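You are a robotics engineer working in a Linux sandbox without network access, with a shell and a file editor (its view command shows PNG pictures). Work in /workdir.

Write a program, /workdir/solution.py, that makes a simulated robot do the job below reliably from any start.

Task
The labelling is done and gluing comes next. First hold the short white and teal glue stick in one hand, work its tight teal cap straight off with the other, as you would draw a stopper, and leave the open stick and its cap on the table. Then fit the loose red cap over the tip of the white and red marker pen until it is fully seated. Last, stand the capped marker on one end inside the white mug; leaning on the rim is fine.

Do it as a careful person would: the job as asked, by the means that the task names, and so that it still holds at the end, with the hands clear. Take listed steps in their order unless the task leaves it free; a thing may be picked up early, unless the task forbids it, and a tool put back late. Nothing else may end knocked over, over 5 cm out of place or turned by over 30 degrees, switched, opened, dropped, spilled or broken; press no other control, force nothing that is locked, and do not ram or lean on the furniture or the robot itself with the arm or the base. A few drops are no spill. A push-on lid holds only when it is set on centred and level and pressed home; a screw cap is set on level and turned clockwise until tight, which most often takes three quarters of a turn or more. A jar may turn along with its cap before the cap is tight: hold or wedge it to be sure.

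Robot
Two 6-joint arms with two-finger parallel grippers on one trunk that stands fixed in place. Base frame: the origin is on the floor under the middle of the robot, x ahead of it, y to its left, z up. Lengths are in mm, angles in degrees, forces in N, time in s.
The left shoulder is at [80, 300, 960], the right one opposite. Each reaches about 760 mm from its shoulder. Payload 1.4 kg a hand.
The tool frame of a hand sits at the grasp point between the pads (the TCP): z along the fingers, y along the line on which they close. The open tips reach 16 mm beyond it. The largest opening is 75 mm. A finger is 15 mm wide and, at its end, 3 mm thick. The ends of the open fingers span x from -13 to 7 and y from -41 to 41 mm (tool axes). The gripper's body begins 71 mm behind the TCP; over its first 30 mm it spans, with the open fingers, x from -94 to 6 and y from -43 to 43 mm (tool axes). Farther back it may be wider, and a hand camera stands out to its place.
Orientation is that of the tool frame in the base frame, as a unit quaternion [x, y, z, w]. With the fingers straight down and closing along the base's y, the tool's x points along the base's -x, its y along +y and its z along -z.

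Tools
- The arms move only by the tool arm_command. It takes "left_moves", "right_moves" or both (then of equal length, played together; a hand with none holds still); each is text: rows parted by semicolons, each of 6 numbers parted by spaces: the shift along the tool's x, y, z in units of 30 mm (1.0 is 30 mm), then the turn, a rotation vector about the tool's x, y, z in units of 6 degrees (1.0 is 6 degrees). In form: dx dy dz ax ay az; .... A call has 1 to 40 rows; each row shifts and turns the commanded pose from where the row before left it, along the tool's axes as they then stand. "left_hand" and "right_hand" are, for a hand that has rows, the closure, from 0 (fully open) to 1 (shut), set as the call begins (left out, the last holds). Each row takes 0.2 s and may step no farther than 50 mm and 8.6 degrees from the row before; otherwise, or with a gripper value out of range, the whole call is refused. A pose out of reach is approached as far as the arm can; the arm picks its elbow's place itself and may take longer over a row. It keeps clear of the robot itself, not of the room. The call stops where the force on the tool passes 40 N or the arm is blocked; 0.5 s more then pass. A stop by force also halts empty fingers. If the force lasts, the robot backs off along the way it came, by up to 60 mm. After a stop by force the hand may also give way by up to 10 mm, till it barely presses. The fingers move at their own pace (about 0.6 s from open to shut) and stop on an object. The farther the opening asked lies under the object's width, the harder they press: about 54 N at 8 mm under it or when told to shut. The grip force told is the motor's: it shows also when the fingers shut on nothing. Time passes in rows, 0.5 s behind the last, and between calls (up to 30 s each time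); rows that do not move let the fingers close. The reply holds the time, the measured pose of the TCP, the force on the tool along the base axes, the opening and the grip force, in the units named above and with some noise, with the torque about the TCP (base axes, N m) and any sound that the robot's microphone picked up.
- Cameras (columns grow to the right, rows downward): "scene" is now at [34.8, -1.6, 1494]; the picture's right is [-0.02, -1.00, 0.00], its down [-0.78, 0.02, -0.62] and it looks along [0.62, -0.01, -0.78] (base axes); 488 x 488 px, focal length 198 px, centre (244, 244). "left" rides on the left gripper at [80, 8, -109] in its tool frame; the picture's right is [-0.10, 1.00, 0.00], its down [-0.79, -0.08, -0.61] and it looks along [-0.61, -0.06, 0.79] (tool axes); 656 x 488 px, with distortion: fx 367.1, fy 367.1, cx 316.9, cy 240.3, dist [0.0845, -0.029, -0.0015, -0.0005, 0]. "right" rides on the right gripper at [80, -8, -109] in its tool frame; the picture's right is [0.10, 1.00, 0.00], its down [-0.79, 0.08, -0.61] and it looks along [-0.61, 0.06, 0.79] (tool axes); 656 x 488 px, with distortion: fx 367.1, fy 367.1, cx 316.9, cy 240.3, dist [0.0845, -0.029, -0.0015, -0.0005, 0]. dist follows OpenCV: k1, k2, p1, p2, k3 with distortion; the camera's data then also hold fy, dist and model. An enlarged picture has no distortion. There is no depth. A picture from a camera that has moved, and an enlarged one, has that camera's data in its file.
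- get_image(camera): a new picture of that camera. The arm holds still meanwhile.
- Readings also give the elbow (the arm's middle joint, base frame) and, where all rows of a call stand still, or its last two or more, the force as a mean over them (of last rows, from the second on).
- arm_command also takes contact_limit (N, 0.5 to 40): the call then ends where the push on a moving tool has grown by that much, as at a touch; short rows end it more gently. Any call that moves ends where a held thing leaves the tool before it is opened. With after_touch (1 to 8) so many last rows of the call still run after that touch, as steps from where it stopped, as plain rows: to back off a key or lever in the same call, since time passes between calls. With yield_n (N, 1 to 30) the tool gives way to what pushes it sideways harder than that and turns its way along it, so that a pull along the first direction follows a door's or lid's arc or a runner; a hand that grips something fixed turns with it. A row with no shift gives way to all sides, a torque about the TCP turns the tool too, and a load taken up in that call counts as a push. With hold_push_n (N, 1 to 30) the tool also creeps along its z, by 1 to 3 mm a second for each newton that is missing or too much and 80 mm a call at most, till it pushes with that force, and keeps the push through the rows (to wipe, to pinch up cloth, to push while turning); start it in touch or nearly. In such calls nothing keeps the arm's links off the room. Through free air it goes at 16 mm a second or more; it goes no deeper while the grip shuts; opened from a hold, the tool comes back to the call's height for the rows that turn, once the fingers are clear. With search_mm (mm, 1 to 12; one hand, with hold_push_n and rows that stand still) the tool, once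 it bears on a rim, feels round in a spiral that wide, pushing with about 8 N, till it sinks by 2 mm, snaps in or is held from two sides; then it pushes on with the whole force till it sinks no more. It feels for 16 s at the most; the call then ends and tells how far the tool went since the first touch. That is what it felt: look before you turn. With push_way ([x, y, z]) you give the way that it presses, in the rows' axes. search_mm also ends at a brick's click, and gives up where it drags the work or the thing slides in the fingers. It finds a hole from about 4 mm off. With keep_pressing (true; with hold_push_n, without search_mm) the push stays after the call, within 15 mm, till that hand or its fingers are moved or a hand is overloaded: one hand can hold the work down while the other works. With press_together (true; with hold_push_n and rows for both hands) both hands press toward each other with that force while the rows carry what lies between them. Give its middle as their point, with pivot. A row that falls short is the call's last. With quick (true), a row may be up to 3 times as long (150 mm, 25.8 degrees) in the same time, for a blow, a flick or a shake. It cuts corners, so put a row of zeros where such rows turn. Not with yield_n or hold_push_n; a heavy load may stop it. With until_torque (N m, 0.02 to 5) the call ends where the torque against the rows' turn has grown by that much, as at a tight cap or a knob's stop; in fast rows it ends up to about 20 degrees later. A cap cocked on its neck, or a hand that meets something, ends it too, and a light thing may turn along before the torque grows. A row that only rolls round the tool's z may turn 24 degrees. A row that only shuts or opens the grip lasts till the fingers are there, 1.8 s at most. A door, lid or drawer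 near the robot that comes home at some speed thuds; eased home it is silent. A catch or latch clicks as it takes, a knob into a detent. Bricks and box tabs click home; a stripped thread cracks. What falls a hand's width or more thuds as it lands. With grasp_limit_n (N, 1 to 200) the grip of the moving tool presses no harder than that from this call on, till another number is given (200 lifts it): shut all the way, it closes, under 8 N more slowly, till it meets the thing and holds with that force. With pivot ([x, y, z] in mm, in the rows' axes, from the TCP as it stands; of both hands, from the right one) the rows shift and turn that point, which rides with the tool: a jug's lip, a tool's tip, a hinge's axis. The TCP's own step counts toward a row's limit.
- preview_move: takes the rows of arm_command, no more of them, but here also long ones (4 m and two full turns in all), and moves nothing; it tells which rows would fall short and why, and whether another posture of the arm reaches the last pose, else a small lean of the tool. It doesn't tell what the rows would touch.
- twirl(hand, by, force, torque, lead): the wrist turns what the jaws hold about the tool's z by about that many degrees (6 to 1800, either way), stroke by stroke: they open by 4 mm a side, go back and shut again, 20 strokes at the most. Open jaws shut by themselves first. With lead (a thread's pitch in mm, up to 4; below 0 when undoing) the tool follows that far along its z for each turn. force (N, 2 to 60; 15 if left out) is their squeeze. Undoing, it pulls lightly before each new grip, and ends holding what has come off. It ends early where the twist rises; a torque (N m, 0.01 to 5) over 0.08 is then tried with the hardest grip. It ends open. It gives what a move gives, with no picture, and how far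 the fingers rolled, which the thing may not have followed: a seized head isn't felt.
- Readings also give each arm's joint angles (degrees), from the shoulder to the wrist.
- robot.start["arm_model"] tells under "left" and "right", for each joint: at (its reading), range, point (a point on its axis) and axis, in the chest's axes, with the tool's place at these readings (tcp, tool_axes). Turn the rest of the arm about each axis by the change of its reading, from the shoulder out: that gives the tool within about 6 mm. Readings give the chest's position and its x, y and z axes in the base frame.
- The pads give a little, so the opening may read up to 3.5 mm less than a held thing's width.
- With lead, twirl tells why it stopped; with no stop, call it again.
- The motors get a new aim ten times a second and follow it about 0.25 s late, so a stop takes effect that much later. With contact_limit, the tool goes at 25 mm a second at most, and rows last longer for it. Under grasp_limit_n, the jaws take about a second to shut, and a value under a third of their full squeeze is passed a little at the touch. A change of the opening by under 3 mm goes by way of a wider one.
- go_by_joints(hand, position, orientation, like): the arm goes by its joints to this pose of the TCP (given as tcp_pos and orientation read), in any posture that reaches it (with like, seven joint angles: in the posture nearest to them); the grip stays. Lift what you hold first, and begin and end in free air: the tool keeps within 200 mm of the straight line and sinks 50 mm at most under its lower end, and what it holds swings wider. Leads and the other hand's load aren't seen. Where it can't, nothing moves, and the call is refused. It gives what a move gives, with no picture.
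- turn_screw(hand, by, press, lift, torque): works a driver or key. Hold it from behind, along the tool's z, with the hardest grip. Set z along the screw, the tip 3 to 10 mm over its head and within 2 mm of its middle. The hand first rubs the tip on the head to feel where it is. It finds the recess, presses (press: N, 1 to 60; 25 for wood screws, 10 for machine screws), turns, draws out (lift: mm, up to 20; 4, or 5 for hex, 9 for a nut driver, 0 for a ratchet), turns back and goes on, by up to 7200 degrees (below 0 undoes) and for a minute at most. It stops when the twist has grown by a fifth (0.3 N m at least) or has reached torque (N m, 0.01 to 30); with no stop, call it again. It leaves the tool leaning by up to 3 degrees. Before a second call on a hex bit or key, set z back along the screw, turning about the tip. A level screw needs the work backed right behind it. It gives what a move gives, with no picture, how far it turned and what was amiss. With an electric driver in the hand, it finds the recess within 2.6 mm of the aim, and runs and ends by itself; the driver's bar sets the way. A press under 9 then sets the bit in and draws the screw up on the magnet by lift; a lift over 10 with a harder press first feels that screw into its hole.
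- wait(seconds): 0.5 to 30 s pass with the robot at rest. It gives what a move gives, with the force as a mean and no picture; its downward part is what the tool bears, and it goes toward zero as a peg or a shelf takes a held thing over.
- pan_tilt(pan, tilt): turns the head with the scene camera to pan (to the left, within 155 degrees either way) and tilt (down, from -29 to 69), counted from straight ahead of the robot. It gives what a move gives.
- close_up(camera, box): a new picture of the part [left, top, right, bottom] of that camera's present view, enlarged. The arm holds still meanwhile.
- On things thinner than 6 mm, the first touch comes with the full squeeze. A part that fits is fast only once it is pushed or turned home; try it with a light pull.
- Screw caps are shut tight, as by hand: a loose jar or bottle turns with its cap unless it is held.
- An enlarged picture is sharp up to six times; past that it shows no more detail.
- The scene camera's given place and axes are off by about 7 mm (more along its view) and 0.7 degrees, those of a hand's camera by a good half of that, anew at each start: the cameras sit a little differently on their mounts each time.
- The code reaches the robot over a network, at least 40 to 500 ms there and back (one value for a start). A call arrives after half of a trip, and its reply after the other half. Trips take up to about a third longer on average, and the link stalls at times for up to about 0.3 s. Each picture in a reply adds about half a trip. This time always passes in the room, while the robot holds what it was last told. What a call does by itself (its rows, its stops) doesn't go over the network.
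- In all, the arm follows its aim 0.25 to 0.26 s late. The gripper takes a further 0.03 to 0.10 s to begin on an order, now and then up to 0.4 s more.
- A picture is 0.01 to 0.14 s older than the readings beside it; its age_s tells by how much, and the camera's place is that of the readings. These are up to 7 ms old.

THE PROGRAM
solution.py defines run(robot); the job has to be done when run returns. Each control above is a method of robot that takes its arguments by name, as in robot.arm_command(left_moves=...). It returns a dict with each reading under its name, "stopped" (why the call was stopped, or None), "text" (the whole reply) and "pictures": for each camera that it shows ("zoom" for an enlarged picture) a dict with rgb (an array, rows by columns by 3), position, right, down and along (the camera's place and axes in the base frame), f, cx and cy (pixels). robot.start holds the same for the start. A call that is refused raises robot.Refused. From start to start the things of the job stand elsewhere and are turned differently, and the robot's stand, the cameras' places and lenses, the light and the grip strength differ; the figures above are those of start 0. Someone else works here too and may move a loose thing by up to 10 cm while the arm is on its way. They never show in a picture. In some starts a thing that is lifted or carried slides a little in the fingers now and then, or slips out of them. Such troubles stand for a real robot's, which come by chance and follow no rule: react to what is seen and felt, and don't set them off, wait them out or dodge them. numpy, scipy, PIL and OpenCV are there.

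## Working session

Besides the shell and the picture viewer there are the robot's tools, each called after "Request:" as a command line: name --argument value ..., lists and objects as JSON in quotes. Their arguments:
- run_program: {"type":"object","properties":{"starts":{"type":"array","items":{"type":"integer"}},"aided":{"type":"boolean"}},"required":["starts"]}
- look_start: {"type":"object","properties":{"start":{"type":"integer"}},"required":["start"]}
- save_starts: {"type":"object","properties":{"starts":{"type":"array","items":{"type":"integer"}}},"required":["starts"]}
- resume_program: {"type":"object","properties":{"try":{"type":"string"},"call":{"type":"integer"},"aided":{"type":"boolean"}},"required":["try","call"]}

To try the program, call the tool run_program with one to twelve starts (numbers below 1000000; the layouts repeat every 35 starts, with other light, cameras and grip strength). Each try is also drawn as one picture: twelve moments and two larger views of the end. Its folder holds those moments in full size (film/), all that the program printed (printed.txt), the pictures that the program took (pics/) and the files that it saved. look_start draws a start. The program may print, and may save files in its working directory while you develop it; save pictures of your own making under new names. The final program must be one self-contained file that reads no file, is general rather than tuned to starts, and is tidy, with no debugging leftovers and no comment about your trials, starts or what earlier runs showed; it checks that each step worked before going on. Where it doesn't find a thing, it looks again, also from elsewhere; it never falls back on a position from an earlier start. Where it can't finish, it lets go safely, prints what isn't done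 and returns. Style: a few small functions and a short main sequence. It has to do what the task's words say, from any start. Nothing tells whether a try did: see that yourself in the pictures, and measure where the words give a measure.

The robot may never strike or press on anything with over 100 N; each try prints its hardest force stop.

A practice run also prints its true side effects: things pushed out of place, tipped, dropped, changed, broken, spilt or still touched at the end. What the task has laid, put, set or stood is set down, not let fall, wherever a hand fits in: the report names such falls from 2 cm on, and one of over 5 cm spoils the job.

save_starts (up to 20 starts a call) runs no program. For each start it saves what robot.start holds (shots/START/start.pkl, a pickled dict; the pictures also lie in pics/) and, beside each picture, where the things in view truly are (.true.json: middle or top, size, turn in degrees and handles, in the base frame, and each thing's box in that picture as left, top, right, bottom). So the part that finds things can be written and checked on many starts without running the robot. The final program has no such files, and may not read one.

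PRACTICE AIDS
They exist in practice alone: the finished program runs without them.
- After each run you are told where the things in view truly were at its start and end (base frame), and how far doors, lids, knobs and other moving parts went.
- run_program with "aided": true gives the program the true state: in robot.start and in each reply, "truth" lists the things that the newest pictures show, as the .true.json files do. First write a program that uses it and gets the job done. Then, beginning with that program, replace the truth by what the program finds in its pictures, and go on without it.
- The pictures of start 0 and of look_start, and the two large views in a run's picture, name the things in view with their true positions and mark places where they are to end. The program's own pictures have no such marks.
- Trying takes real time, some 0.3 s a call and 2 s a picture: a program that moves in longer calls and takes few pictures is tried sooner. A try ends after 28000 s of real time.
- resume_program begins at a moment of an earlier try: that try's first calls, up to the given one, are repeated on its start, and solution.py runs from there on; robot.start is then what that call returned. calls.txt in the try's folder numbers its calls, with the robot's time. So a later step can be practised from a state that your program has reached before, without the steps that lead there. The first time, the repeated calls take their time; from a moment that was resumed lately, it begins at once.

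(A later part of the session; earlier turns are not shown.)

View /workdir/v/sheet0.png

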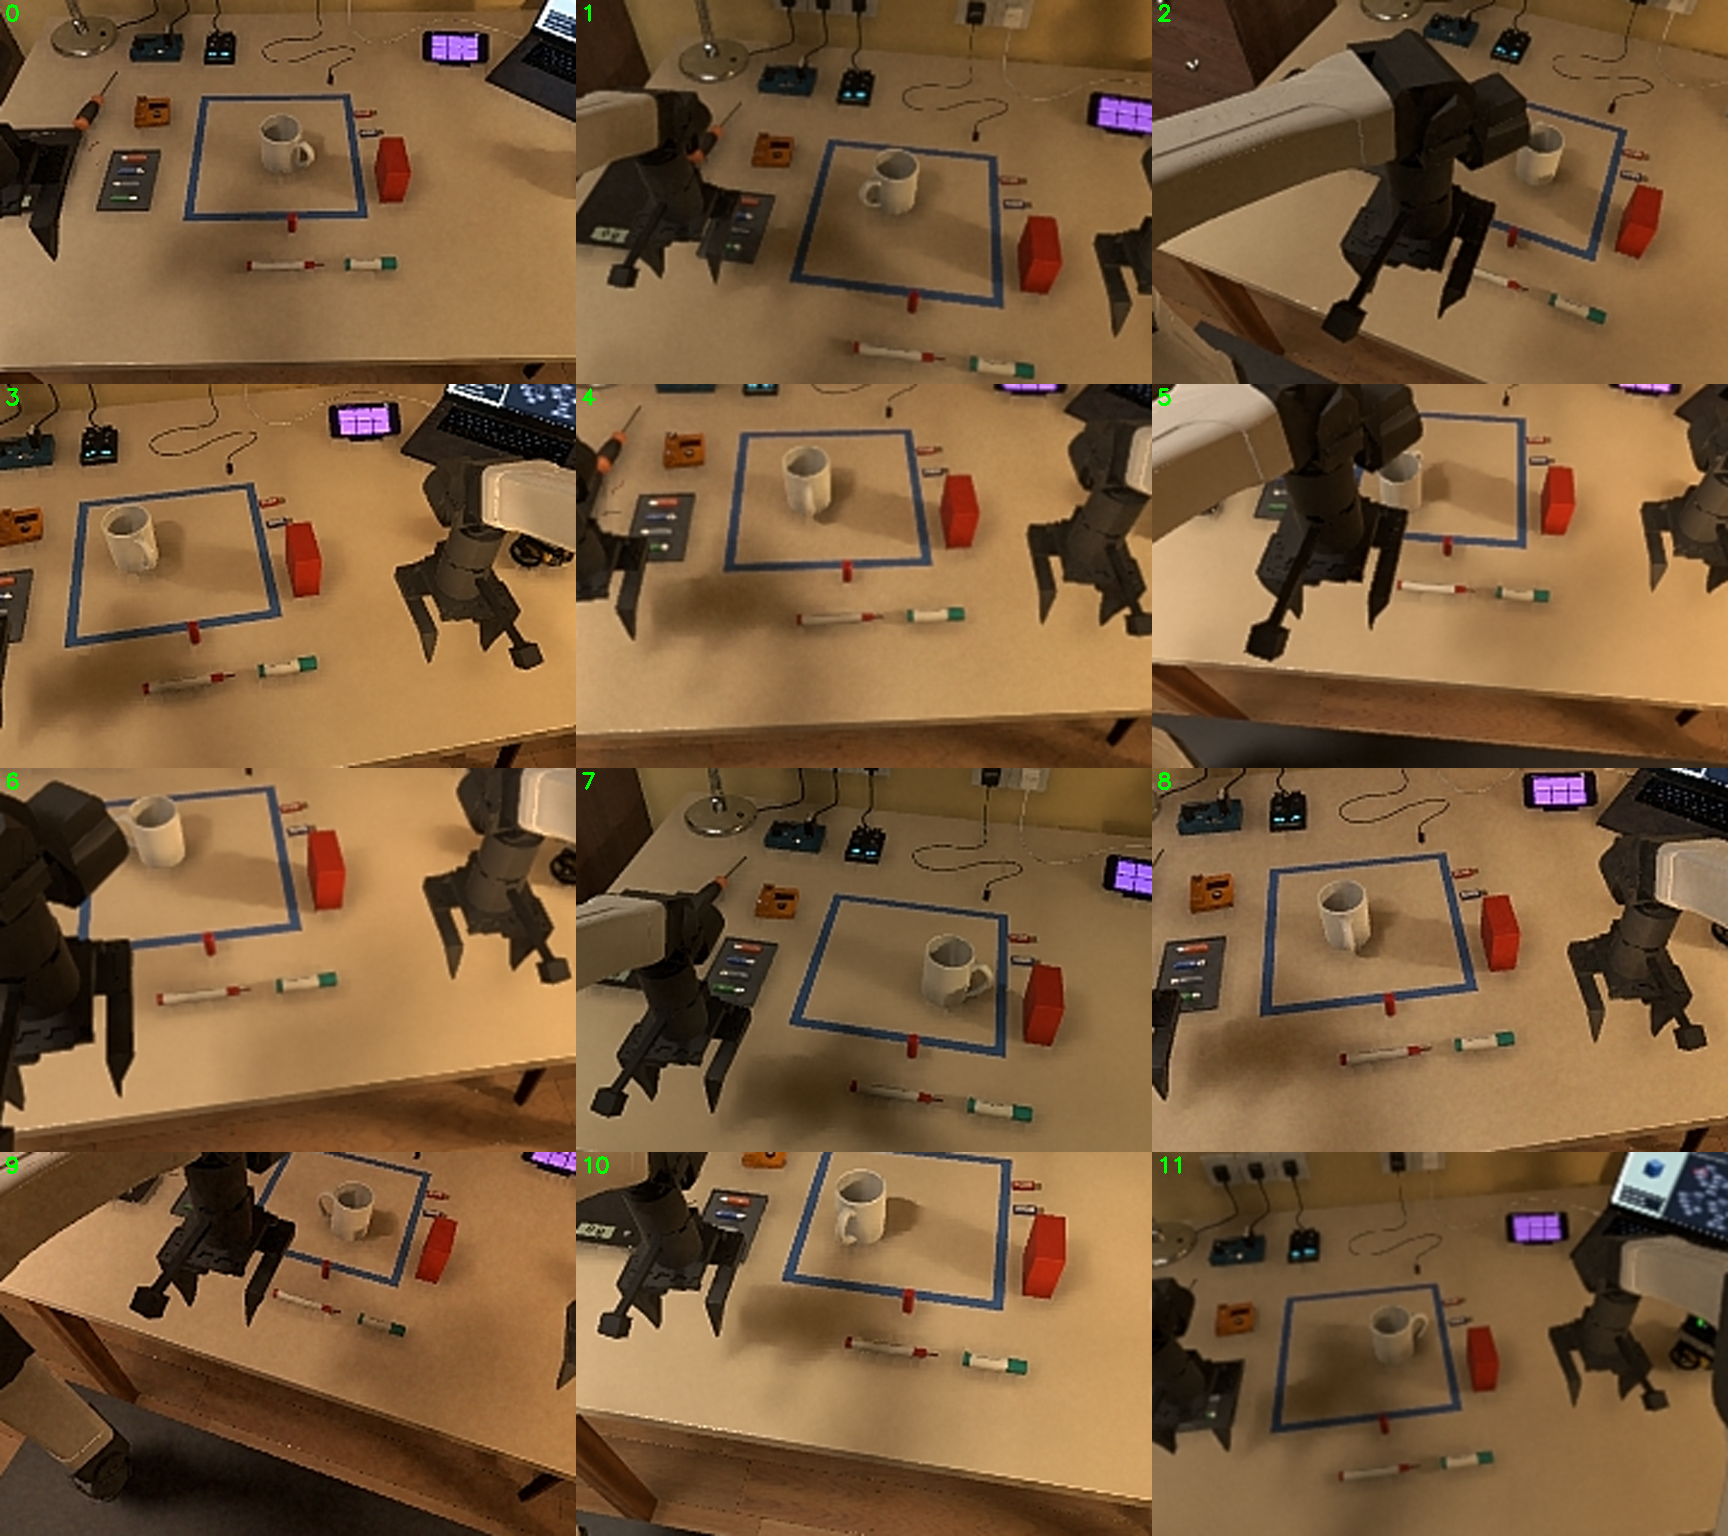

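```bash
cd /workdir; python3 -c "
import json,pickle
for s in range(37):
    t=json.load(open(f'shots/{s}/pics/000_scene.true.json'))['things']
    for x in t:
        if x['name'] in('marker pen cap','obstacle block'):
            print(s,{k:v for k,v in x.items() if k!='box'})
"; python3 -c "
import json
for s in (19,24,32):
  t=json.load(open(f'/workdir/shots/{s}/pics/000_scene.true.json'))['things']
  for x in t: print(s,x)
"
```

```text
1 {'name': 'obstacle block', 'centre': [560.0, -202.0, 795.0], 'size': [90.0, 44.0, 90.0], 'yaw': 0.0, 'tilt': 0, 'foot_top_z': [750.0, 840.0]}
1 {'name': 'marker pen cap', 'centre': [460.0, -10.0, 771.0], 'size': [17.0, 17.0, 42.0], 'yaw': -90.0, 'tilt': 0, 'foot_top_z': [750.0, 792.0]}
2 {'name': 'obstacle block', 'centre': [610.0, -102.0, 795.0], 'size': [90.0, 44.0, 90.0], 'yaw': 0.0, 'tilt': 0, 'foot_top_z': [750.0, 840.0]}
2 {'name': 'marker pen cap', 'centre': [510.0, 90.0, 771.0], 'size': [17.0, 17.0, 42.0], 'yaw': -90.0, 'tilt': 0, 'foot_top_z': [750.0, 792.0]}
3 {'name': 'obstacle block', 'centre': [660.0, -152.0, 795.0], 'size': [90.0, 44.0, 90.0], 'yaw': 0.0, 'tilt': 0, 'foot_top_z': [750.0, 840.0]}
3 {'name': 'marker pen cap', 'centre': [560.0, 40.0, 771.0], 'size': [17.0, 17.0, 42.0], 'yaw': -90.0, 'tilt': 0, 'foot_top_z': [750.0, 792.0]}
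4 {'name': 'obstacle block', 'centre': [660.0, -202.0, 795.0], 'size': [90.0, 44.0, 90.0], 'yaw': 0.0, 'tilt': 0, 'foot_top_z': [750.0, 840.0]}
4 {'name': 'marker pen cap', 'centre': [560.0, -10.0, 771.0], 'size': [17.0, 17.0, 42.0], 'yaw': -90.0, 'tilt': 0, 'foot_top_z': [750.0, 792.0]}
5 {'name': 'obstacle block', 'centre': [610.0, -152.0, 795.0], 'size': [90.0, 44.0, 90.0], 'yaw': 0.0, 'tilt': 0, 'foot_top_z': [750.0, 840.0]}
5 {'name': 'marker pen cap', 'centre': [510.0, 40.0, 771.0], 'size': [17.0, 17.0, 42.0], 'yaw': -90.0, 'tilt': 0, 'foot_top_z': [750.0, 792.0]}
6 {'name': 'obstacle block', 'centre': [660.0, -152.0, 795.0], 'size': [90.0, 44.0, 90.0], 'yaw': 0.0, 'tilt': 0, 'foot_top_z': [750.0, 840.0]}
6 {'name': 'marker pen cap', 'centre': [560.0, 40.0, 771.0], 'size': [17.0, 17.0, 42.0], 'yaw': -90.0, 'tilt': 0, 'foot_top_z': [750.0, 792.0]}
7 {'name': 'marker pen cap', 'centre': [610.0, 40.0, 771.0], 'size': [17.0, 17.0, 42.0], 'yaw': -90.0, 'tilt': 0, 'foot_top_z': [750.0, 792.0]}
7 {'name': 'obstacle block', 'centre': [710.0, -152.0, 795.0], 'size': [90.0, 44.0, 90.0], 'yaw': 0.0, 'tilt': 0, 'foot_top_z': [750.0, 840.0]}
8 {'name': 'obstacle block', 'centre': [660.0, -202.0, 795.0], 'size': [90.0, 44.0, 90.0], 'yaw': 0.0, 'tilt': 0, 'foot_top_z': [750.0, 840.0]}
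8 {'name': 'marker pen cap', 'centre': [560.0, -10.0, 771.0], 'size': [17.0, 17.0, 42.0], 'yaw': -90.0, 'tilt': 0, 'foot_top_z': [750.0, 792.0]}
9 {'name': 'obstacle block', 'centre': [660.0, -52.0, 795.0], 'size': [90.0, 44.0, 90.0], 'yaw': 0.0, 'tilt': 0, 'foot_top_z': [750.0, 840.0]}
9 {'name': 'marker pen cap', 'centre': [560.0, 140.0, 771.0], 'size': [17.0, 17.0, 42.0], 'yaw': -90.0, 'tilt': 0, 'foot_top_z': [750.0, 792.0]}
10 {'name': 'obstacle block', 'centre': [660.0, -152.0, 795.0], 'size': [90.0, 44.0, 90.0], 'yaw': 0.0, 'tilt': 0, 'foot_top_z': [750.0, 840.0]}
10 {'name': 'marker pen cap', 'centre': [560.0, 40.0, 771.0], 'size': [17.0, 17.0, 42.0], 'yaw': -90.0, 'tilt': 0, 'foot_top_z': [750.0, 792.0]}
11 {'name': 'obstacle block', 'centre': [560.0, -152.0, 795.0], 'size': [90.0, 44.0, 90.0], 'yaw': 0.0, 'tilt': 0, 'foot_top_z': [750.0, 840.0]}
11 {'name': 'marker pen cap', 'centre': [460.0, 40.0, 771.0], 'size': [17.0, 17.0, 42.0], 'yaw': -90.0, 'tilt': 0, 'foot_top_z': [750.0, 792.0]}
12 {'name': 'obstacle block', 'centre': [560.0, -202.0, 795.0], 'size': [90.0, 44.0, 90.0], 'yaw': 0.0, 'tilt': 0, 'foot_top_z': [750.0, 840.0]}
12 {'name': 'marker pen cap', 'centre': [460.0, -10.0, 771.0], 'size': [17.0, 17.0, 42.0], 'yaw': -90.0, 'tilt': 0, 'foot_top_z': [750.0, 792.0]}
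13 {'name': 'obstacle block', 'centre': [660.0, -52.0, 795.0], 'size': [90.0, 44.0, 90.0], 'yaw': 0.0, 'tilt': 0, 'foot_top_z': [750.0, 840.0]}
13 {'name': 'marker pen cap', 'centre': [560.0, 140.0, 771.0], 'size': [17.0, 17.0, 42.0], 'yaw': -90.0, 'tilt': 0, 'foot_top_z': [750.0, 792.0]}
14 {'name': 'obstacle block', 'centre': [610.0, -52.0, 795.0], 'size': [90.0, 44.0, 90.0], 'yaw': 0.0, 'tilt': 0, 'foot_top_z': [750.0, 840.0]}
14 {'name': 'marker pen cap', 'centre': [510.0, 140.0, 771.0], 'size': [17.0, 17.0, 42.0], 'yaw': -90.0, 'tilt': 0, 'foot_top_z': [750.0, 792.0]}
15 {'name': 'marker pen cap', 'centre': [510.0, 90.0, 771.0], 'size': [17.0, 17.0, 42.0], 'yaw': -90.0, 'tilt': 0, 'foot_top_z': [750.0, 792.0]}
15 {'name': 'obstacle block', 'centre': [610.0, -102.0, 795.0], 'size': [90.0, 44.0, 90.0], 'yaw': 0.0, 'tilt': 0, 'foot_top_z': [750.0, 840.0]}
16 {'name': 'obstacle block', 'centre': [660.0, -252.0, 795.0], 'size': [90.0, 44.0, 90.0], 'yaw': 0.0, 'tilt': 0, 'foot_top_z': [750.0, 840.0]}
16 {'name': 'marker pen cap', 'centre': [560.0, -60.0, 771.0], 'size': [17.0, 17.0, 42.0], 'yaw': -90.0, 'tilt': 0, 'foot_top_z': [750.0, 792.0]}
17 {'name': 'marker pen cap', 'centre': [510.0, 90.0, 771.0], 'size': [17.0, 17.0, 42.0], 'yaw': -90.0, 'tilt': 0, 'foot_top_z': [750.0, 792.0]}
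17 {'name': 'obstacle block', 'centre': [610.0, -102.0, 795.0], 'size': [90.0, 44.0, 90.0], 'yaw': 0.0, 'tilt': 0, 'foot_top_z': [750.0, 840.0]}
18 {'name': 'marker pen cap', 'centre': [560.0, 90.0, 771.0], 'size': [17.0, 17.0, 42.0], 'yaw': -90.0, 'tilt': 0, 'foot_top_z': [750.0, 792.0]}
18 {'name': 'obstacle block', 'centre': [660.0, -102.0, 795.0], 'size': [90.0, 44.0, 90.0], 'yaw': 0.0, 'tilt': 0, 'foot_top_z': [750.0, 840.0]}
19 {'name': 'marker pen cap', 'centre': [510.0, 90.0, 771.0], 'size': [17.0, 17.0, 42.0], 'yaw': -90.0, 'tilt': 0, 'foot_top_z': [750.0, 792.0]}
19 {'name': 'obstacle block', 'centre': [610.0, -102.0, 795.0], 'size': [90.0, 44.0, 90.0], 'yaw': 0.0, 'tilt': 0, 'foot_top_z': [750.0, 840.0]}
20 {'name': 'obstacle block', 'centre': [560.0, -202.0, 795.0], 'size': [90.0, 44.0, 90.0], 'yaw': 0.0, 'tilt': 0, 'foot_top_z': [750.0, 840.0]}
20 {'name': 'marker pen cap', 'centre': [460.0, -10.0, 771.0], 'size': [17.0, 17.0, 42.0], 'yaw': -90.0, 'tilt': 0, 'foot_top_z': [750.0, 792.0]}
21 {'name': 'obstacle block', 'centre': [610.0, -102.0, 795.0], 'size': [90.0, 44.0, 90.0], 'yaw': 0.0, 'tilt': 0, 'foot_top_z': [750.0, 840.0]}
21 {'name': 'marker pen cap', 'centre': [510.0, 90.0, 771.0], 'size': [17.0, 17.0, 42.0], 'yaw': -90.0, 'tilt': 0, 'foot_top_z': [750.0, 792.0]}
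22 {'name': 'obstacle block', 'centre': [560.0, -152.0, 795.0], 'size': [90.0, 44.0, 90.0], 'yaw': 0.0, 'tilt': 0, 'foot_top_z': [750.0, 840.0]}
22 {'name': 'marker pen cap', 'centre': [460.0, 40.0, 771.0], 'size': [17.0, 17.0, 42.0], 'yaw': -90.0, 'tilt': 0, 'foot_top_z': [750.0, 792.0]}
23 {'name': 'obstacle block', 'centre': [610.0, -52.0, 795.0], 'size': [90.0, 44.0, 90.0], 'yaw': 0.0, 'tilt': 0, 'foot_top_z': [750.0, 840.0]}
23 {'name': 'marker pen cap', 'centre': [510.0, 140.0, 771.0], 'size': [17.0, 17.0, 42.0], 'yaw': -90.0, 'tilt': 0, 'foot_top_z': [750.0, 792.0]}
24 {'name': 'marker pen cap', 'centre': [460.0, 90.0, 771.0], 'size': [17.0, 17.0, 42.0], 'yaw': -90.0, 'tilt': 0, 'foot_top_z': [750.0, 792.0]}
24 {'name': 'obstacle block', 'centre': [560.0, -102.0, 795.0], 'size': [90.0, 44.0, 90.0], 'yaw': 0.0, 'tilt': 0, 'foot_top_z': [750.0, 840.0]}
26 {'name': 'obstacle block', 'centre': [660.0, -152.0, 795.0], 'size': [90.0, 44.0, 90.0], 'yaw': 0.0, 'tilt': 0, 'foot_top_z': [750.0, 840.0]}
26 {'name': 'marker pen cap', 'centre': [560.0, 40.0, 771.0], 'size': [17.0, 17.0, 42.0], 'yaw': -90.0, 'tilt': 0, 'foot_top_z': [750.0, 792.0]}
27 {'name': 'marker pen cap', 'centre': [510.0, 140.0, 771.0], 'size': [17.0, 17.0, 42.0], 'yaw': -90.0, 'tilt': 0, 'foot_top_z': [750.0, 792.0]}
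27 {'name': 'obstacle block', 'centre': [610.0, -52.0, 795.0], 'size': [90.0, 44.0, 90.0], 'yaw': 0.0, 'tilt': 0, 'foot_top_z': [750.0, 840.0]}
30 {'name': 'obstacle block', 'centre': [660.0, -202.0, 795.0], 'size': [90.0, 44.0, 90.0], 'yaw': 0.0, 'tilt': 0, 'foot_top_z': [750.0, 840.0]}
30 {'name': 'marker pen cap', 'centre': [560.0, -10.0, 771.0], 'size': [17.0, 17.0, 42.0], 'yaw': -90.0, 'tilt': 0, 'foot_top_z': [750.0, 792.0]}
31 {'name': 'obstacle block', 'centre': [610.0, -52.0, 795.0], 'size': [90.0, 44.0, 90.0], 'yaw': 0.0, 'tilt': 0, 'foot_top_z': [750.0, 840.0]}
31 {'name': 'marker pen cap', 'centre': [510.0, 140.0, 771.0], 'size': [17.0, 17.0, 42.0], 'yaw': -90.0, 'tilt': 0, 'foot_top_z': [750.0, 792.0]}
32 {'name': 'marker pen cap', 'centre': [460.0, 90.0, 771.0], 'size': [17.0, 17.0, 42.0], 'yaw': -90.0, 'tilt': 0, 'foot_top_z': [750.0, 792.0]}
32 {'name': 'obstacle block', 'centre': [560.0, -102.0, 795.0], 'size': [90.0, 44.0, 90.0], 'yaw': 0.0, 'tilt': 0, 'foot_top_z': [750.0, 840.0]}
33 {'name': 'marker pen cap', 'centre': [510.0, 90.0, 771.0], 'size': [17.0, 17.0, 42.0], 'yaw': -90.0, 'tilt': 0, 'foot_top_z': [750.0, 792.0]}
33 {'name': 'obstacle block', 'centre': [610.0, -102.0, 795.0], 'size': [90.0, 44.0, 90.0], 'yaw': 0.0, 'tilt': 0, 'foot_top_z': [750.0, 840.0]}
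34 {'name': 'obstacle block', 'centre': [610.0, -152.0, 795.0], 'size': [90.0, 44.0, 90.0], 'yaw': 0.0, 'tilt': 0, 'foot_top_z': [750.0, 840.0]}
34 {'name': 'marker pen cap', 'centre': [510.0, 40.0, 771.0], 'size': [17.0, 17.0, 42.0], 'yaw': -90.0, 'tilt': 0, 'foot_top_z': [750.0, 792.0]}
36 {'name': 'obstacle block', 'centre': [560.0, -202.0, 795.0], 'size': [90.0, 44.0, 90.0], 'yaw': 0.0, 'tilt': 0, 'foot_top_z': [750.0, 840.0]}
36 {'name': 'marker pen cap', 'centre': [460.0, -10.0, 771.0], 'size': [17.0, 17.0, 42.0], 'yaw': -90.0, 'tilt': 0, 'foot_top_z': [750.0, 792.0]}
19 {'name': 'glue stick', 'centre': [430.0, -41.0, 760.0], 'size': [21.0, 21.0, 82.0], 'yaw': 0.0, 'tilt': 90, 'foot_top_z': [750.0, 771.0], 'box': [222, 258, 239, 265]}
19 {'name': 'marker pen', 'centre': [431.0, 103.0, 758.0], 'size': [17.0, 17.0, 134.0], 'yaw': 0.0, 'tilt': 90, 'foot_top_z': [748.0, 768.0], 'box': [176, 263, 213, 271]}
19 {'name': 'mug', 'centre': [777.0, 167.0, 797.0], 'size': [116.0, 78.0, 95.0], 'yaw': 61.0, 'tilt': 0, 'foot_top_z': [750.0, 845.0], 'handles': [[803.0, 213.0, 805.0]], 'box': [163, 181, 190, 209]}
19 {'name': 'glue stick cap', 'centre': [430.0, -74.0, 760.0], 'size': [21.0, 21.0, 28.0], 'yaw': 0.0, 'tilt': 90, 'foot_top_z': [750.0, 771.0], 'box': [238, 257, 246, 263]}
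19 {'name': 'marker pen cap', 'centre': [510.0, 90.0, 771.0], 'size': [17.0, 17.0, 42.0], 'yaw': -90.0, 'tilt': 0, 'foot_top_z': [750.0, 792.0], 'box': [194, 242, 200, 251]}
19 {'name': 'rechargeable cell', 'centre': [613.0, 410.0, 760.0], 'size': [50.0, 14.0, 14.0], 'yaw': 90.0, 'tilt': 0, 'foot_top_z': [753.0, 767.0]}
19 {'name': 'left robot wheel', 'centre': [571.0, -494.0, 779.0], 'moves': 'turns', 'axis': [-0.64, 0.77, 0.0], 'pivot': [571.0, -494.0, 779.0], 'now': -0.0, 'shut_open': [0.0, 360.0], 'box': [329, 210, 343, 222]}
19 {'name': 'cell tray', 'centre': [630.0, 410.0, 755.0], 'size': [101.0, 151.0, 10.0], 'yaw': -90.0, 'tilt': 0, 'foot_top_z': [750.0, 760.0], 'box': [118, 218, 133, 249]}
19 {'name': 'rechargeable cell', 'centre': [647.0, 410.0, 760.0], 'size': [50.0, 14.0, 14.0], 'yaw': -90.0, 'tilt': 0, 'foot_top_z': [753.0, 767.0]}
19 {'name': 'obstacle block', 'centre': [610.0, -102.0, 795.0], 'size': [90.0, 44.0, 90.0], 'yaw': 0.0, 'tilt': 0, 'foot_top_z': [750.0, 840.0], 'box': [235, 201, 250, 233]}
19 {'name': 'wheeled robot', 'centre': [590.0, -547.0, 814.0], 'size': [118.0, 88.0, 127.0], 'yaw': -140.0, 'tilt': 0, 'foot_top_z': [750.0, 877.0], 'box': [331, 192, 364, 222]}
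19 {'name': 'rechargeable cell', 'centre': [681.0, 410.0, 760.0], 'size': [50.0, 14.0, 14.0], 'yaw': 90.0, 'tilt': 0, 'foot_top_z': [753.0, 767.0]}
19 {'name': 'scale tare button', 'centre': [569.0, 560.0, 769.0], 'handles': [[569.0, 560.0, 771.0]], 'moves': 'slides', 'axis': [0.0, 0.0, -1.0], 'now': -0.0, 'shut_open': [0.0, 2.0]}
19 {'name': 'scale', 'centre': [655.0, 615.0, 759.0], 'size': [170.0, 220.0, 18.0], 'yaw': -90.0, 'tilt': 0, 'foot_top_z': [750.0, 768.0], 'box': [40, 217, 88, 259]}
19 {'name': 'blue usb stick', 'centre': [749.0, -86.0, 754.0], 'size': [18.0, 8.0, 52.0], 'yaw': -174.0, 'tilt': 90, 'foot_top_z': [750.0, 758.0], 'box': [229, 198, 240, 203]}
19 {'name': 'cell tester', 'centre': [818.0, 395.0, 764.0], 'size': [75.0, 80.0, 29.0], 'yaw': -84.0, 'tilt': 0, 'foot_top_z': [750.0, 779.0], 'box': [117, 192, 136, 209]}
24 {'name': 'glue stick', 'centre': [380.0, -41.0, 760.0], 'size': [21.0, 21.0, 82.0], 'yaw': 0.0, 'tilt': 90, 'foot_top_z': [750.0, 771.0], 'box': [283, 269, 304, 280]}
24 {'name': 'marker pen', 'centre': [381.0, 103.0, 758.0], 'size': [17.0, 17.0, 134.0], 'yaw': 0.0, 'tilt': 90, 'foot_top_z': [748.0, 768.0], 'box': [231, 256, 272, 270]}
24 {'name': 'mug', 'centre': [729.0, 100.0, 797.0], 'size': [116.0, 78.0, 95.0], 'yaw': -25.0, 'tilt': 0, 'foot_top_z': [750.0, 845.0], 'handles': [[778.0, 78.0, 805.0]], 'box': [264, 164, 288, 198]}
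24 {'name': 'rechargeable cell', 'centre': [529.0, 410.0, 760.0], 'size': [50.0, 14.0, 14.0], 'yaw': -90.0, 'tilt': 0, 'foot_top_z': [753.0, 767.0]}
24 {'name': 'marker pen cap', 'centre': [460.0, 90.0, 771.0], 'size': [17.0, 17.0, 42.0], 'yaw': -90.0, 'tilt': 0, 'foot_top_z': [750.0, 792.0], 'box': [259, 237, 265, 248]}
24 {'name': 'cell tray', 'centre': [580.0, 410.0, 755.0], 'size': [101.0, 151.0, 10.0], 'yaw': -90.0, 'tilt': 0, 'foot_top_z': [750.0, 760.0], 'box': [180, 208, 196, 217]}
24 {'name': 'left robot wheel', 'centre': [521.0, -494.0, 779.0], 'moves': 'turns', 'axis': [-0.64, 0.77, 0.0], 'pivot': [521.0, -494.0, 779.0], 'now': -0.0, 'shut_open': [0.0, 360.0], 'box': [448, 261, 466, 280]}
24 {'name': 'glue stick cap', 'centre': [380.0, -74.0, 760.0], 'size': [21.0, 21.0, 28.0], 'yaw': 0.0, 'tilt': 90, 'foot_top_z': [750.0, 771.0], 'box': [302, 274, 313, 283]}
24 {'name': 'obstacle block', 'centre': [560.0, -102.0, 795.0], 'size': [90.0, 44.0, 90.0], 'yaw': 0.0, 'tilt': 0, 'foot_top_z': [750.0, 840.0], 'box': [315, 208, 339, 247]}
24 {'name': 'rechargeable cell', 'centre': [631.0, 410.0, 760.0], 'size': [50.0, 14.0, 14.0], 'yaw': 90.0, 'tilt': 0, 'foot_top_z': [753.0, 767.0]}
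24 {'name': 'wheeled robot', 'centre': [540.0, -547.0, 814.0], 'size': [118.0, 88.0, 127.0], 'yaw': -140.0, 'tilt': 0, 'foot_top_z': [750.0, 877.0], 'box': [452, 243, 488, 286]}
24 {'name': 'scale tare button', 'centre': [519.0, 560.0, 769.0], 'handles': [[519.0, 560.0, 771.0]], 'moves': 'slides', 'axis': [0.0, 0.0, -1.0], 'now': -0.0, 'shut_open': [0.0, 2.0]}
24 {'name': 'blue usb stick', 'centre': [699.0, -86.0, 754.0], 'size': [18.0, 8.0, 52.0], 'yaw': -174.0, 'tilt': 90, 'foot_top_z': [750.0, 758.0], 'box': [317, 201, 331, 206]}
24 {'name': 'scale', 'centre': [605.0, 615.0, 759.0], 'size': [170.0, 220.0, 18.0], 'yaw': -90.0, 'tilt': 0, 'foot_top_z': [750.0, 768.0], 'box': [134, 163, 171, 206]}
24 {'name': 'cell tester', 'centre': [768.0, 395.0, 764.0], 'size': [75.0, 80.0, 29.0], 'yaw': -84.0, 'tilt': 0, 'foot_top_z': [750.0, 779.0], 'box': [197, 156, 220, 175]}
24 {'name': 'red usb stick', 'centre': [759.0, -81.0, 754.0], 'size': [18.0, 8.0, 52.0], 'yaw': -174.0, 'tilt': 90, 'foot_top_z': [750.0, 758.0], 'box': [318, 189, 332, 195]}
32 {'name': 'glue stick', 'centre': [380.0, -41.0, 760.0], 'size': [21.0, 21.0, 82.0], 'yaw': 0.0, 'tilt': 90, 'foot_top_z': [750.0, 771.0], 'box': [255, 255, 273, 262]}
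32 {'name': 'marker pen', 'centre': [381.0, 103.0, 758.0], 'size': [17.0, 17.0, 134.0], 'yaw': 0.0, 'tilt': 90, 'foot_top_z': [748.0, 768.0], 'box': [207, 251, 245, 258]}
32 {'name': 'mug', 'centre': [614.0, 92.0, 797.0], 'size': [116.0, 78.0, 95.0], 'yaw': -89.0, 'tilt': 0, 'foot_top_z': [750.0, 845.0], 'handles': [[616.0, 39.0, 805.0]], 'box': [222, 180, 252, 212]}
32 {'name': 'rechargeable cell', 'centre': [529.0, 410.0, 760.0], 'size': [50.0, 14.0, 14.0], 'yaw': -90.0, 'tilt': 0, 'foot_top_z': [753.0, 767.0]}
32 {'name': 'marker pen cap', 'centre': [460.0, 90.0, 771.0], 'size': [17.0, 17.0, 42.0], 'yaw': -90.0, 'tilt': 0, 'foot_top_z': [750.0, 792.0], 'box': [230, 229, 235, 239]}
32 {'name': 'cell tray', 'centre': [580.0, 410.0, 755.0], 'size': [101.0, 151.0, 10.0], 'yaw': -90.0, 'tilt': 0, 'foot_top_z': [750.0, 760.0], 'box': [152, 202, 172, 221]}
32 {'name': 'left robot wheel', 'centre': [521.0, -494.0, 779.0], 'moves': 'turns', 'axis': [-0.64, 0.77, 0.0], 'pivot': [521.0, -494.0, 779.0], 'now': -0.0, 'shut_open': [0.0, 360.0], 'box': [390, 227, 404, 242]}
32 {'name': 'glue stick cap', 'centre': [380.0, -74.0, 760.0], 'size': [21.0, 21.0, 28.0], 'yaw': 0.0, 'tilt': 90, 'foot_top_z': [750.0, 771.0], 'box': [272, 257, 281, 263]}
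32 {'name': 'obstacle block', 'centre': [560.0, -102.0, 795.0], 'size': [90.0, 44.0, 90.0], 'yaw': 0.0, 'tilt': 0, 'foot_top_z': [750.0, 840.0], 'box': [279, 196, 295, 230]}
32 {'name': 'wheeled robot', 'centre': [540.0, -547.0, 814.0], 'size': [118.0, 88.0, 127.0], 'yaw': -140.0, 'tilt': 0, 'foot_top_z': [750.0, 877.0], 'box': [391, 209, 436, 245]}
32 {'name': 'wire offcut', 'centre': [621.0, 500.0, 751.0], 'size': [40.0, 11.0, 3.0], 'yaw': -70.0, 'tilt': 0, 'foot_top_z': [750.0, 752.0]}
32 {'name': 'blue usb stick', 'centre': [699.0, -86.0, 754.0], 'size': [18.0, 8.0, 52.0], 'yaw': -174.0, 'tilt': 90, 'foot_top_z': [750.0, 758.0], 'box': [276, 190, 289, 195]}
32 {'name': 'scale', 'centre': [605.0, 615.0, 759.0], 'size': [170.0, 220.0, 18.0], 'yaw': -90.0, 'tilt': 0, 'foot_top_z': [750.0, 768.0], 'box': [95, 174, 137, 216]}
32 {'name': 'cell tester', 'centre': [768.0, 395.0, 764.0], 'size': [75.0, 80.0, 29.0], 'yaw': -84.0, 'tilt': 0, 'foot_top_z': [750.0, 779.0], 'box': [164, 162, 184, 178]}
32 {'name': 'red usb stick', 'centre': [759.0, -81.0, 754.0], 'size': [18.0, 8.0, 52.0], 'yaw': -174.0, 'tilt': 90, 'foot_top_z': [750.0, 758.0], 'box': [275, 180, 288, 184]}
```

Request:
look_start --start 1

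```text
clock: 0.0
left_tcp_pos: [397.6, 301.5, 884.6]
left_orientation: [0.001, 1.0, 0.002, 0.001]
left_wrist_force: [0.8, 0.1, -0.2]
left_wrist_torque: [0.03, 0.0, -0.02]
left_finger_gap: 75.0
left_gripper_force: 0.1
left_joint angles: [-0.1, 26.8, 0.0, 93.3, 59.8, 90.2, -0.3]
left_elbow: [198.9, 299.9, 1196.1]
right_tcp_pos: [398.8, -302.9, 884.3]
right_orientation: [0.001, 1.0, -0.004, 0.004]
right_wrist_force: [-0.9, -0.7, 0.4]
right_wrist_torque: [-0.02, 0.01, 0.03]
right_finger_gap: 75.0
right_gripper_force: 0.1
right_joint angles: [-0.3, 26.7, 0.0, 93.3, 59.5, 90.4, -0.2]
right_elbow: [199.1, -301.0, 1196.0]
chest position: [-0.1, 0.1, 960.1]
chest axes: [[1.0, 0.0, 0.0], [0.0, 1.0, 0.0], [0.0, 0.0, 1.0]]
head pan, tilt: [7.6, 47.7]
pictures: runs/003_start1/pics/000_scene.png, runs/003_start1/pics/000_right.png, runs/003_start1/pics/000_left.png
```

View /workdir/runs/003_start1/pics/000_right.png

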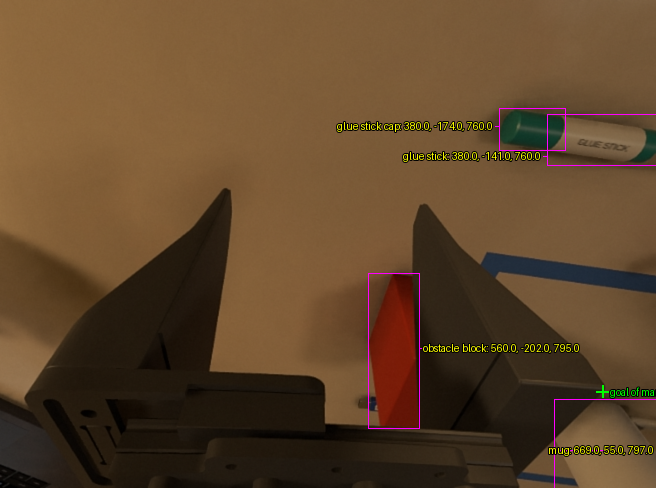

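View /workdir/runs/003_start1/pics/000_scene.png

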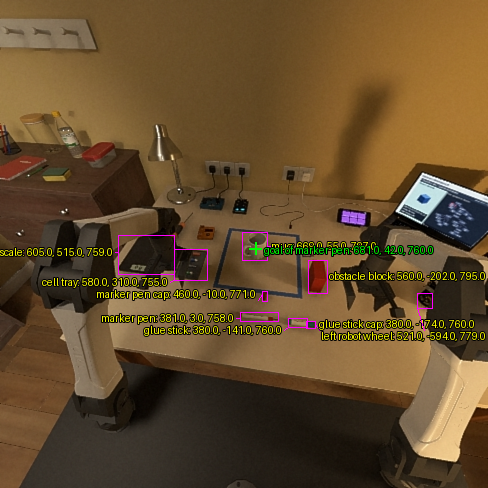

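```bash
cd /workdir; python3 -c "
import json,pickle,numpy as np
from scipy.spatial.transform import Rotation as R
np.set_printoptions(precision=3,suppress=True,linewidth=200)
for s in range(37):
    d=pickle.load(open(f'shots/{s}/start.pkl','rb'))
    p=d['pictures']
    o=[]
    for h in ('left','right'):
        Rm=R.from_quat(d[h+'_orientation']).as_matrix()
        o.append((Rm.T@(p[h]['position']-d[h+'_tcp_pos'])).round(1)); o.append(Rm.T@p[h]['along']); o.append(p[h]['f'])
    print(s,p['scene']['position'],p['scene']['f'],p['scene']['rgb'].shape,d['head pan, tilt'],*o,p['left']['cx'],p['left']['rgb'].shape)
"
```

```text
0 [  34.8   -1.6 1494. ] 198.5 (488, 488, 3) [-1.1, 51.4] [  79.9    7.2 -109.7] [-0.608 -0.062  0.791] 367.1 [  81.1   -8.1 -108.4] [-0.609  0.058  0.791] 367.1 316.9 (488, 656, 3)
1 [  37.8   11.2 1499.2] 217.2 (488, 488, 3) [7.6, 47.7] [  80.3    8.6 -109.8] [-0.61  -0.059  0.79 ] 367.1 [  78.8   -8.  -108.4] [-0.61   0.062  0.79 ] 367.1 316.9 (488, 656, 3)
2 [  28.5   32.1 1494.4] 207.9 (488, 488, 3) [23.3, 51.1] [  79.7    7.8 -110. ] [-0.609 -0.06   0.791] 367.1 [  81.3   -8.8 -108.3] [-0.609  0.06   0.791] 367.1 316.9 (488, 656, 3)
3 [  36.9  -16.  1499. ] 233.4 (488, 488, 3) [-11.0, 47.9] [  79.5    8.4 -110.2] [-0.609 -0.06   0.791] 367.1 [  80.1   -9.2 -108. ] [-0.609  0.059  0.791] 367.1 316.9 (488, 656, 3)
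4 [  33.7   -3.1 1492.6] 228.7 (488, 488, 3) [-2.2, 52.4] [  80.5    7.6 -109.6] [-0.61  -0.061  0.79 ] 367.1 [  81.1   -7.6 -108.7] [-0.609  0.061  0.791] 367.1 316.9 (488, 656, 3)
5 [  27.2    5.7 1485.2] 202.9 (488, 488, 3) [4.5, 57.8] [  80.6    7.2 -109.8] [-0.609 -0.06   0.791] 367.1 [  81.    -6.8 -108. ] [-0.608  0.06   0.791] 367.1 316.9 (488, 656, 3)
6 [  30.2  -10.9 1489.1] 247.5 (488, 488, 3) [-8.2, 54.9] [  80.5    7.3 -110.1] [-0.609 -0.06   0.791] 367.1 [  80.5   -6.8 -108. ] [-0.61   0.061  0.79 ] 367.1 316.9 (488, 656, 3)
7 [  41.6   16.2 1506.8] 249.4 (488, 488, 3) [10.5, 42.7] [  80.4    7.7 -110.1] [-0.608 -0.059  0.792] 367.1 [  80.6   -6.9 -108.4] [-0.608  0.061  0.792] 367.1 316.9 (488, 656, 3)
8 [  36.4  -12.5 1497.5] 242.3 (488, 488, 3) [-8.6, 48.9] [  80.6    8.2 -109.9] [-0.609 -0.06   0.791] 367.1 [  79.4   -6.7 -107.9] [-0.609  0.061  0.791] 367.1 316.9 (488, 656, 3)
9 [  20.1   24.  1482.1] 190.3 (488, 488, 3) [19.9, 60.3] [  79.3    7.6 -109.8] [-0.607 -0.059  0.792] 367.1 [  80.9   -9.3 -108.1] [-0.607  0.061  0.792] 367.1 316.9 (488, 656, 3)
10 [  28.2   12.4 1487.2] 249.1 (488, 488, 3) [9.5, 56.3] [  80.     7.7 -109.8] [-0.61  -0.061  0.79 ] 367.1 [  80.7   -8.4 -108.2] [-0.609  0.059  0.791] 367.1 316.9 (488, 656, 3)
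11 [  36.8  -10.9 1497.6] 194.7 (488, 488, 3) [-7.5, 48.8] [  79.8    8.  -109.9] [-0.61 -0.06  0.79] 367.1 [  81.4   -7.4 -108.1] [-0.61   0.059  0.79 ] 367.1 316.9 (488, 656, 3)
12 [  17.5  -22.3 1479.2] 189.1 (488, 488, 3) [-19.3, 62.7] [  80.8    7.5 -109.8] [-0.61  -0.058  0.79 ] 367.1 [  79.9   -6.8 -108.1] [-0.609  0.061  0.791] 367.1 316.9 (488, 656, 3)
13 [  20.6   29.7 1484.7] 184.7 (488, 488, 3) [24.0, 58.2] [  79.5    8.4 -110. ] [-0.608 -0.06   0.792] 367.1 [  79.1   -9.  -108.4] [-0.608  0.061  0.792] 367.1 316.9 (488, 656, 3)
14 [  39.4   13.5 1502.2] 214.4 (488, 488, 3) [8.9, 45.7] [  80.3    8.5 -109.9] [-0.61 -0.06  0.79] 367.1 [  79.    -7.6 -107.9] [-0.61  0.06  0.79] 367.1 316.9 (488, 656, 3)
15 [  24.5   11.8 1483.3] 249.7 (488, 488, 3) [9.5, 59.3] [  79.9    6.8 -109.8] [-0.609 -0.059  0.791] 367.1 [  81.8   -7.3 -108. ] [-0.608  0.06   0.791] 367.1 316.9 (488, 656, 3)
16 [  30.7   -1.4 1488.9] 237.9 (488, 488, 3) [-1.1, 55.1] [  80.1    8.4 -109.7] [-0.609 -0.06   0.791] 367.1 [  79.4   -8.5 -108.2] [-0.609  0.06   0.791] 367.1 316.9 (488, 656, 3)
17 [  25.9   11.5 1484.6] 228.5 (488, 488, 3) [9.1, 58.3] [  80.     8.5 -109.8] [-0.609 -0.059  0.791] 367.1 [  78.9   -7.9 -108.6] [-0.608  0.06   0.792] 367.1 316.9 (488, 656, 3)
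18 [  37.7   19.  1501.2] 211.4 (488, 488, 3) [12.7, 46.4] [  79.5    8.4 -109.8] [-0.608 -0.06   0.792] 367.1 [  79.2   -9.2 -108.2] [-0.609  0.06   0.791] 367.1 316.9 (488, 656, 3)
19 [  27.6  -11.5 1486.4] 220.9 (488, 488, 3) [-8.9, 56.9] [  79.2    8.  -109.9] [-0.608 -0.059  0.791] 367.1 [  80.3   -9.6 -107.9] [-0.609  0.061  0.791] 367.1 316.9 (488, 656, 3)
20 [  22.4  -14.1 1481.6] 236.0 (488, 488, 3) [-11.7, 60.7] [  80.2    8.4 -109.7] [-0.609 -0.062  0.791] 367.1 [  79.3   -8.2 -108.5] [-0.608  0.059  0.792] 367.1 316.9 (488, 656, 3)
21 [  19.2   -4.8 1477.7] 182.2 (488, 488, 3) [-4.2, 64.0] [  80.8    8.  -109.6] [-0.608 -0.061  0.791] 367.1 [  79.8   -7.1 -108.7] [-0.608  0.06   0.792] 367.1 316.9 (488, 656, 3)
22 [  23.6   -7.7 1481.8] 202.9 (488, 488, 3) [-6.3, 60.6] [  79.4    8.4 -109.9] [-0.609 -0.061  0.791] 367.1 [  79.9   -9.2 -108.3] [-0.61   0.061  0.79 ] 367.1 316.9 (488, 656, 3)
23 [  34.3   17.1 1495.6] 197.6 (488, 488, 3) [12.0, 50.2] [  79.6    7.9 -109.5] [-0.61  -0.059  0.79 ] 367.1 [  80.3   -8.8 -108.7] [-0.609  0.061  0.791] 367.1 316.9 (488, 656, 3)
24 [  23.6   21.2 1484.5] 253.0 (488, 488, 3) [16.9, 58.4] [  79.4    7.7 -109.8] [-0.609 -0.058  0.791] 367.1 [  80.7   -8.7 -108.1] [-0.61   0.059  0.79 ] 367.1 316.9 (488, 656, 3)
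25 [  22.6  -18.6 1482.9] 191.5 (488, 488, 3) [-15.2, 59.7] [  79.9    8.6 -109.7] [-0.61  -0.061  0.79 ] 367.1 [  79.1   -8.7 -108. ] [-0.61   0.059  0.791] 367.1 316.9 (488, 656, 3)
26 [  36.3   28.8 1503.4] 183.8 (488, 488, 3) [19.3, 44.9] [  81.     7.8 -109.8] [-0.608 -0.059  0.792] 367.1 [  79.2   -6.1 -107.8] [-0.608  0.061  0.792] 367.1 316.9 (488, 656, 3)
27 [  33.7    3.1 1492.5] 206.1 (488, 488, 3) [2.3, 52.4] [  80.1    8.5 -109.7] [-0.608 -0.061  0.791] 367.1 [  78.7   -8.6 -107.9] [-0.607  0.058  0.792] 367.1 316.9 (488, 656, 3)
28 [  31.3  -21.2 1493. ] 206.7 (488, 488, 3) [-15.3, 52.0] [  79.8    8.3 -110.1] [-0.609 -0.061  0.791] 367.1 [  79.2   -8.1 -108.3] [-0.61   0.061  0.79 ] 367.1 316.9 (488, 656, 3)
29 [  34.6  -34.8 1504.4] 193.2 (488, 488, 3) [-23.3, 44.3] [  80.2    8.9 -109.9] [-0.608 -0.061  0.792] 367.1 [  79.    -8.  -107.6] [-0.609  0.061  0.791] 367.1 316.9 (488, 656, 3)
30 [  28.6    3.  1486.7] 226.2 (488, 488, 3) [2.3, 56.8] [  79.6    7.5 -109.6] [-0.609 -0.06   0.791] 367.1 [  81.4   -8.6 -108. ] [-0.609  0.061  0.791] 367.1 316.9 (488, 656, 3)
31 [  27.7   23.  1489.6] 193.5 (488, 488, 3) [17.3, 54.6] [  79.9    7.5 -109.8] [-0.609 -0.061  0.791] 367.1 [  81.1   -7.5 -108.6] [-0.608  0.059  0.792] 367.1 316.9 (488, 656, 3)
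32 [  23.5    7.9 1481.7] 230.0 (488, 488, 3) [6.6, 60.6] [  80.9    7.3 -109.7] [-0.611 -0.06   0.79 ] 367.1 [  80.8   -6.6 -108. ] [-0.611  0.059  0.79 ] 367.1 316.9 (488, 656, 3)
33 [  40.2   -9.  1502.4] 225.2 (488, 488, 3) [-6.0, 45.5] [  79.8    7.6 -109.7] [-0.607 -0.062  0.792] 367.1 [  81.2   -7.9 -108.5] [-0.608  0.059  0.792] 367.1 316.9 (488, 656, 3)
34 [  26.7   -8.9 1485. ] 187.5 (488, 488, 3) [-7.0, 58.0] [  80.2    8.1 -109.7] [-0.609 -0.056  0.791] 367.1 [  79.2   -7.6 -108.3] [-0.61   0.061  0.79 ] 367.1 316.9 (488, 656, 3)
35 [  35.7   -0.7 1495.1] 184.9 (488, 488, 3) [-0.5, 50.6] [  79.6    8.4 -109.5] [-0.611 -0.061  0.789] 367.1 [  79.4   -8.8 -108.3] [-0.611  0.06   0.79 ] 367.1 316.9 (488, 656, 3)
36 [  32.6    7.5 1491.5] 248.7 (488, 488, 3) [5.4, 53.1] [  80.1    7.6 -109.8] [-0.61  -0.061  0.79 ] 367.1 [  81.4   -7.7 -107.9] [-0.611  0.059  0.79 ] 367.1 316.9 (488, 656, 3)
```

```bash
mkdir -p /workdir/dev && cd /workdir && cat > dev/lib0.py <<'EOF'
import numpy as np, cv2, pickle, time
from scipy.spatial.transform import Rotation as Rot
np.set_printoptions(precision=2, suppress=True, linewidth=200)
LOG=[]
def unit(v):
    v=np.asarray(v,float); return v/np.linalg.norm(v)
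def frame(z,x):
    z=unit(z); x=np.asarray(x,float); x=unit(x-z*(x@z)); return np.column_stack([x,np.cross(z,x),z])
def rot(axis,deg): return Rot.from_rotvec(unit(axis)*np.radians(deg)).as_matrix()
def rv(R): return np.degrees(Rot.from_matrix(R).as_rotvec())
class Rig:
    def __init__(s,robot):
        s.r=robot; s.last=robot.start; s.cmd={h:s.pose(h) for h in('left','right')}
    def pose(s,h):
        return np.array(s.last[h+'_tcp_pos'],float),Rot.from_quat(s.last[h+'_orientation']).as_matrix()
    def rows(s,h,p1,R1,n):
        p0,R0=s.cmd[h]; w=Rot.from_matrix(R0.T@R1).as_rotvec()/n; out=[];R=R0
        for i in range(n):
            d=R.T@(p1-p0)/n
            out.append(list(d/30)+list(np.degrees(w)/6)); R=R@Rot.from_rotvec(w).as_matrix()
        return out
    def move(s,step=35,turn=7,still=0,tag='',**kw):
        goals={h:kw.pop(h) for h in('left','right') if h in kw}
        n=1
        for h,(p,R) in goals.items():
            p0,R0=s.cmd[h]
            n=max(n,int(np.ceil(np.linalg.norm(np.array(p)-p0)/step)),int(np.ceil(np.linalg.norm(rv(R0.T@R))/turn)))
        n=min(n,40-still)
        for h,(p,R) in goals.items():
            rows=s.rows(h,np.array(p,float),R,n)+[[0]*6]*still
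            kw[h+'_moves']='; '.join(' '.join('%.5f'%v for v in r) for r in rows)
        s.last=s.r.arm_command(**kw)
        for h,(p,R) in goals.items():
            s.cmd[h]=(np.array(p,float),R)
            s.report(h,tag)
        LOG.append((tag,dict(s.cmd),{k:v for k,v in s.last.items() if k!='pictures'}))
        return s.last
    def report(s,h,tag=''):
        p,R=s.cmd[h]; q,Q=s.pose(h); L=s.last
        print(tag,h,'t',L['clock'],'cmd',p,'err',q-p,'rot',rv(Q@R.T),'F',L[h+'_wrist_force'],'T',L[h+'_wrist_torque'],'gap',L[h+'_finger_gap'],L[h+'_gripper_force'],'stop',L['stopped'],list(L.get('pictures',{})))
    def truth(s,rep=None):
        rep=rep or s.last
        return {t['name']:t for t in rep.get('truth',[]) } if isinstance(rep.get('truth'),list) else {t['name']:t for t in rep['truth']['things']}
def dump():
    pickle.dump(LOG,open('log.pkl','wb'))
EOF
cat > dev/t1.py <<'EOF'
def run(robot):
    g=Rig(robot)
    print(type(robot.start.get('truth')), str(robot.start.get('truth'))[:300])
    r=robot.pan_tilt(pan=0,tilt=58); print(r['text'], list(r), list(r.get('pictures',{})))
    r=robot.close_up(camera='scene',box=[210,210,300,300]); print(r['text'],list(r), {k:(v if k!='rgb' else v.shape) for k,v in r['pictures']['zoom'].items()})
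    RL=frame([0,-np.sin(.52),-np.cos(.52)],[0,-1,0]); RR=frame([0,np.sin(.52),-np.cos(.52)],[0,1,0])
    r=g.move(left=([380,150,900],RL),right=([380,-150,900],RR)); print(r['text'])
    g.move(left=g.cmd['left'],right=g.cmd['right'])
    g.move(left=g.cmd['left'],right=g.cmd['right'])
    g.move(left=([400,20,840],RL),right=([380,-200,840],RR))
    robot.get_image(camera='left');robot.get_image(camera='right');robot.get_image(camera='scene')
    g.move(left=([460,20,840],RL))
    robot.get_image(camera='left')
    r=robot.close_up(camera='left',box=[220,80,420,280]); print({k:(v if k!='rgb' else v.shape) for k,v in r['pictures']['zoom'].items()})
    g.move(left=([380,10,810],RL),right=([380,-200,840],RR))
    robot.get_image(camera='left')
    robot.close_up(camera='left',box=[220,30,420,230])
    robot.close_up(camera='scene',box=[150,190,270,310])
    robot.close_up(camera='scene',box=[270,190,390,310])
    print(robot.preview_move(left_moves='0 0 -3 0 0 0; 0 0 0 0 -12 0'))
    dump()
EOF
cat dev/lib0.py dev/t1.py > solution.py
```

```text
(no output)
```

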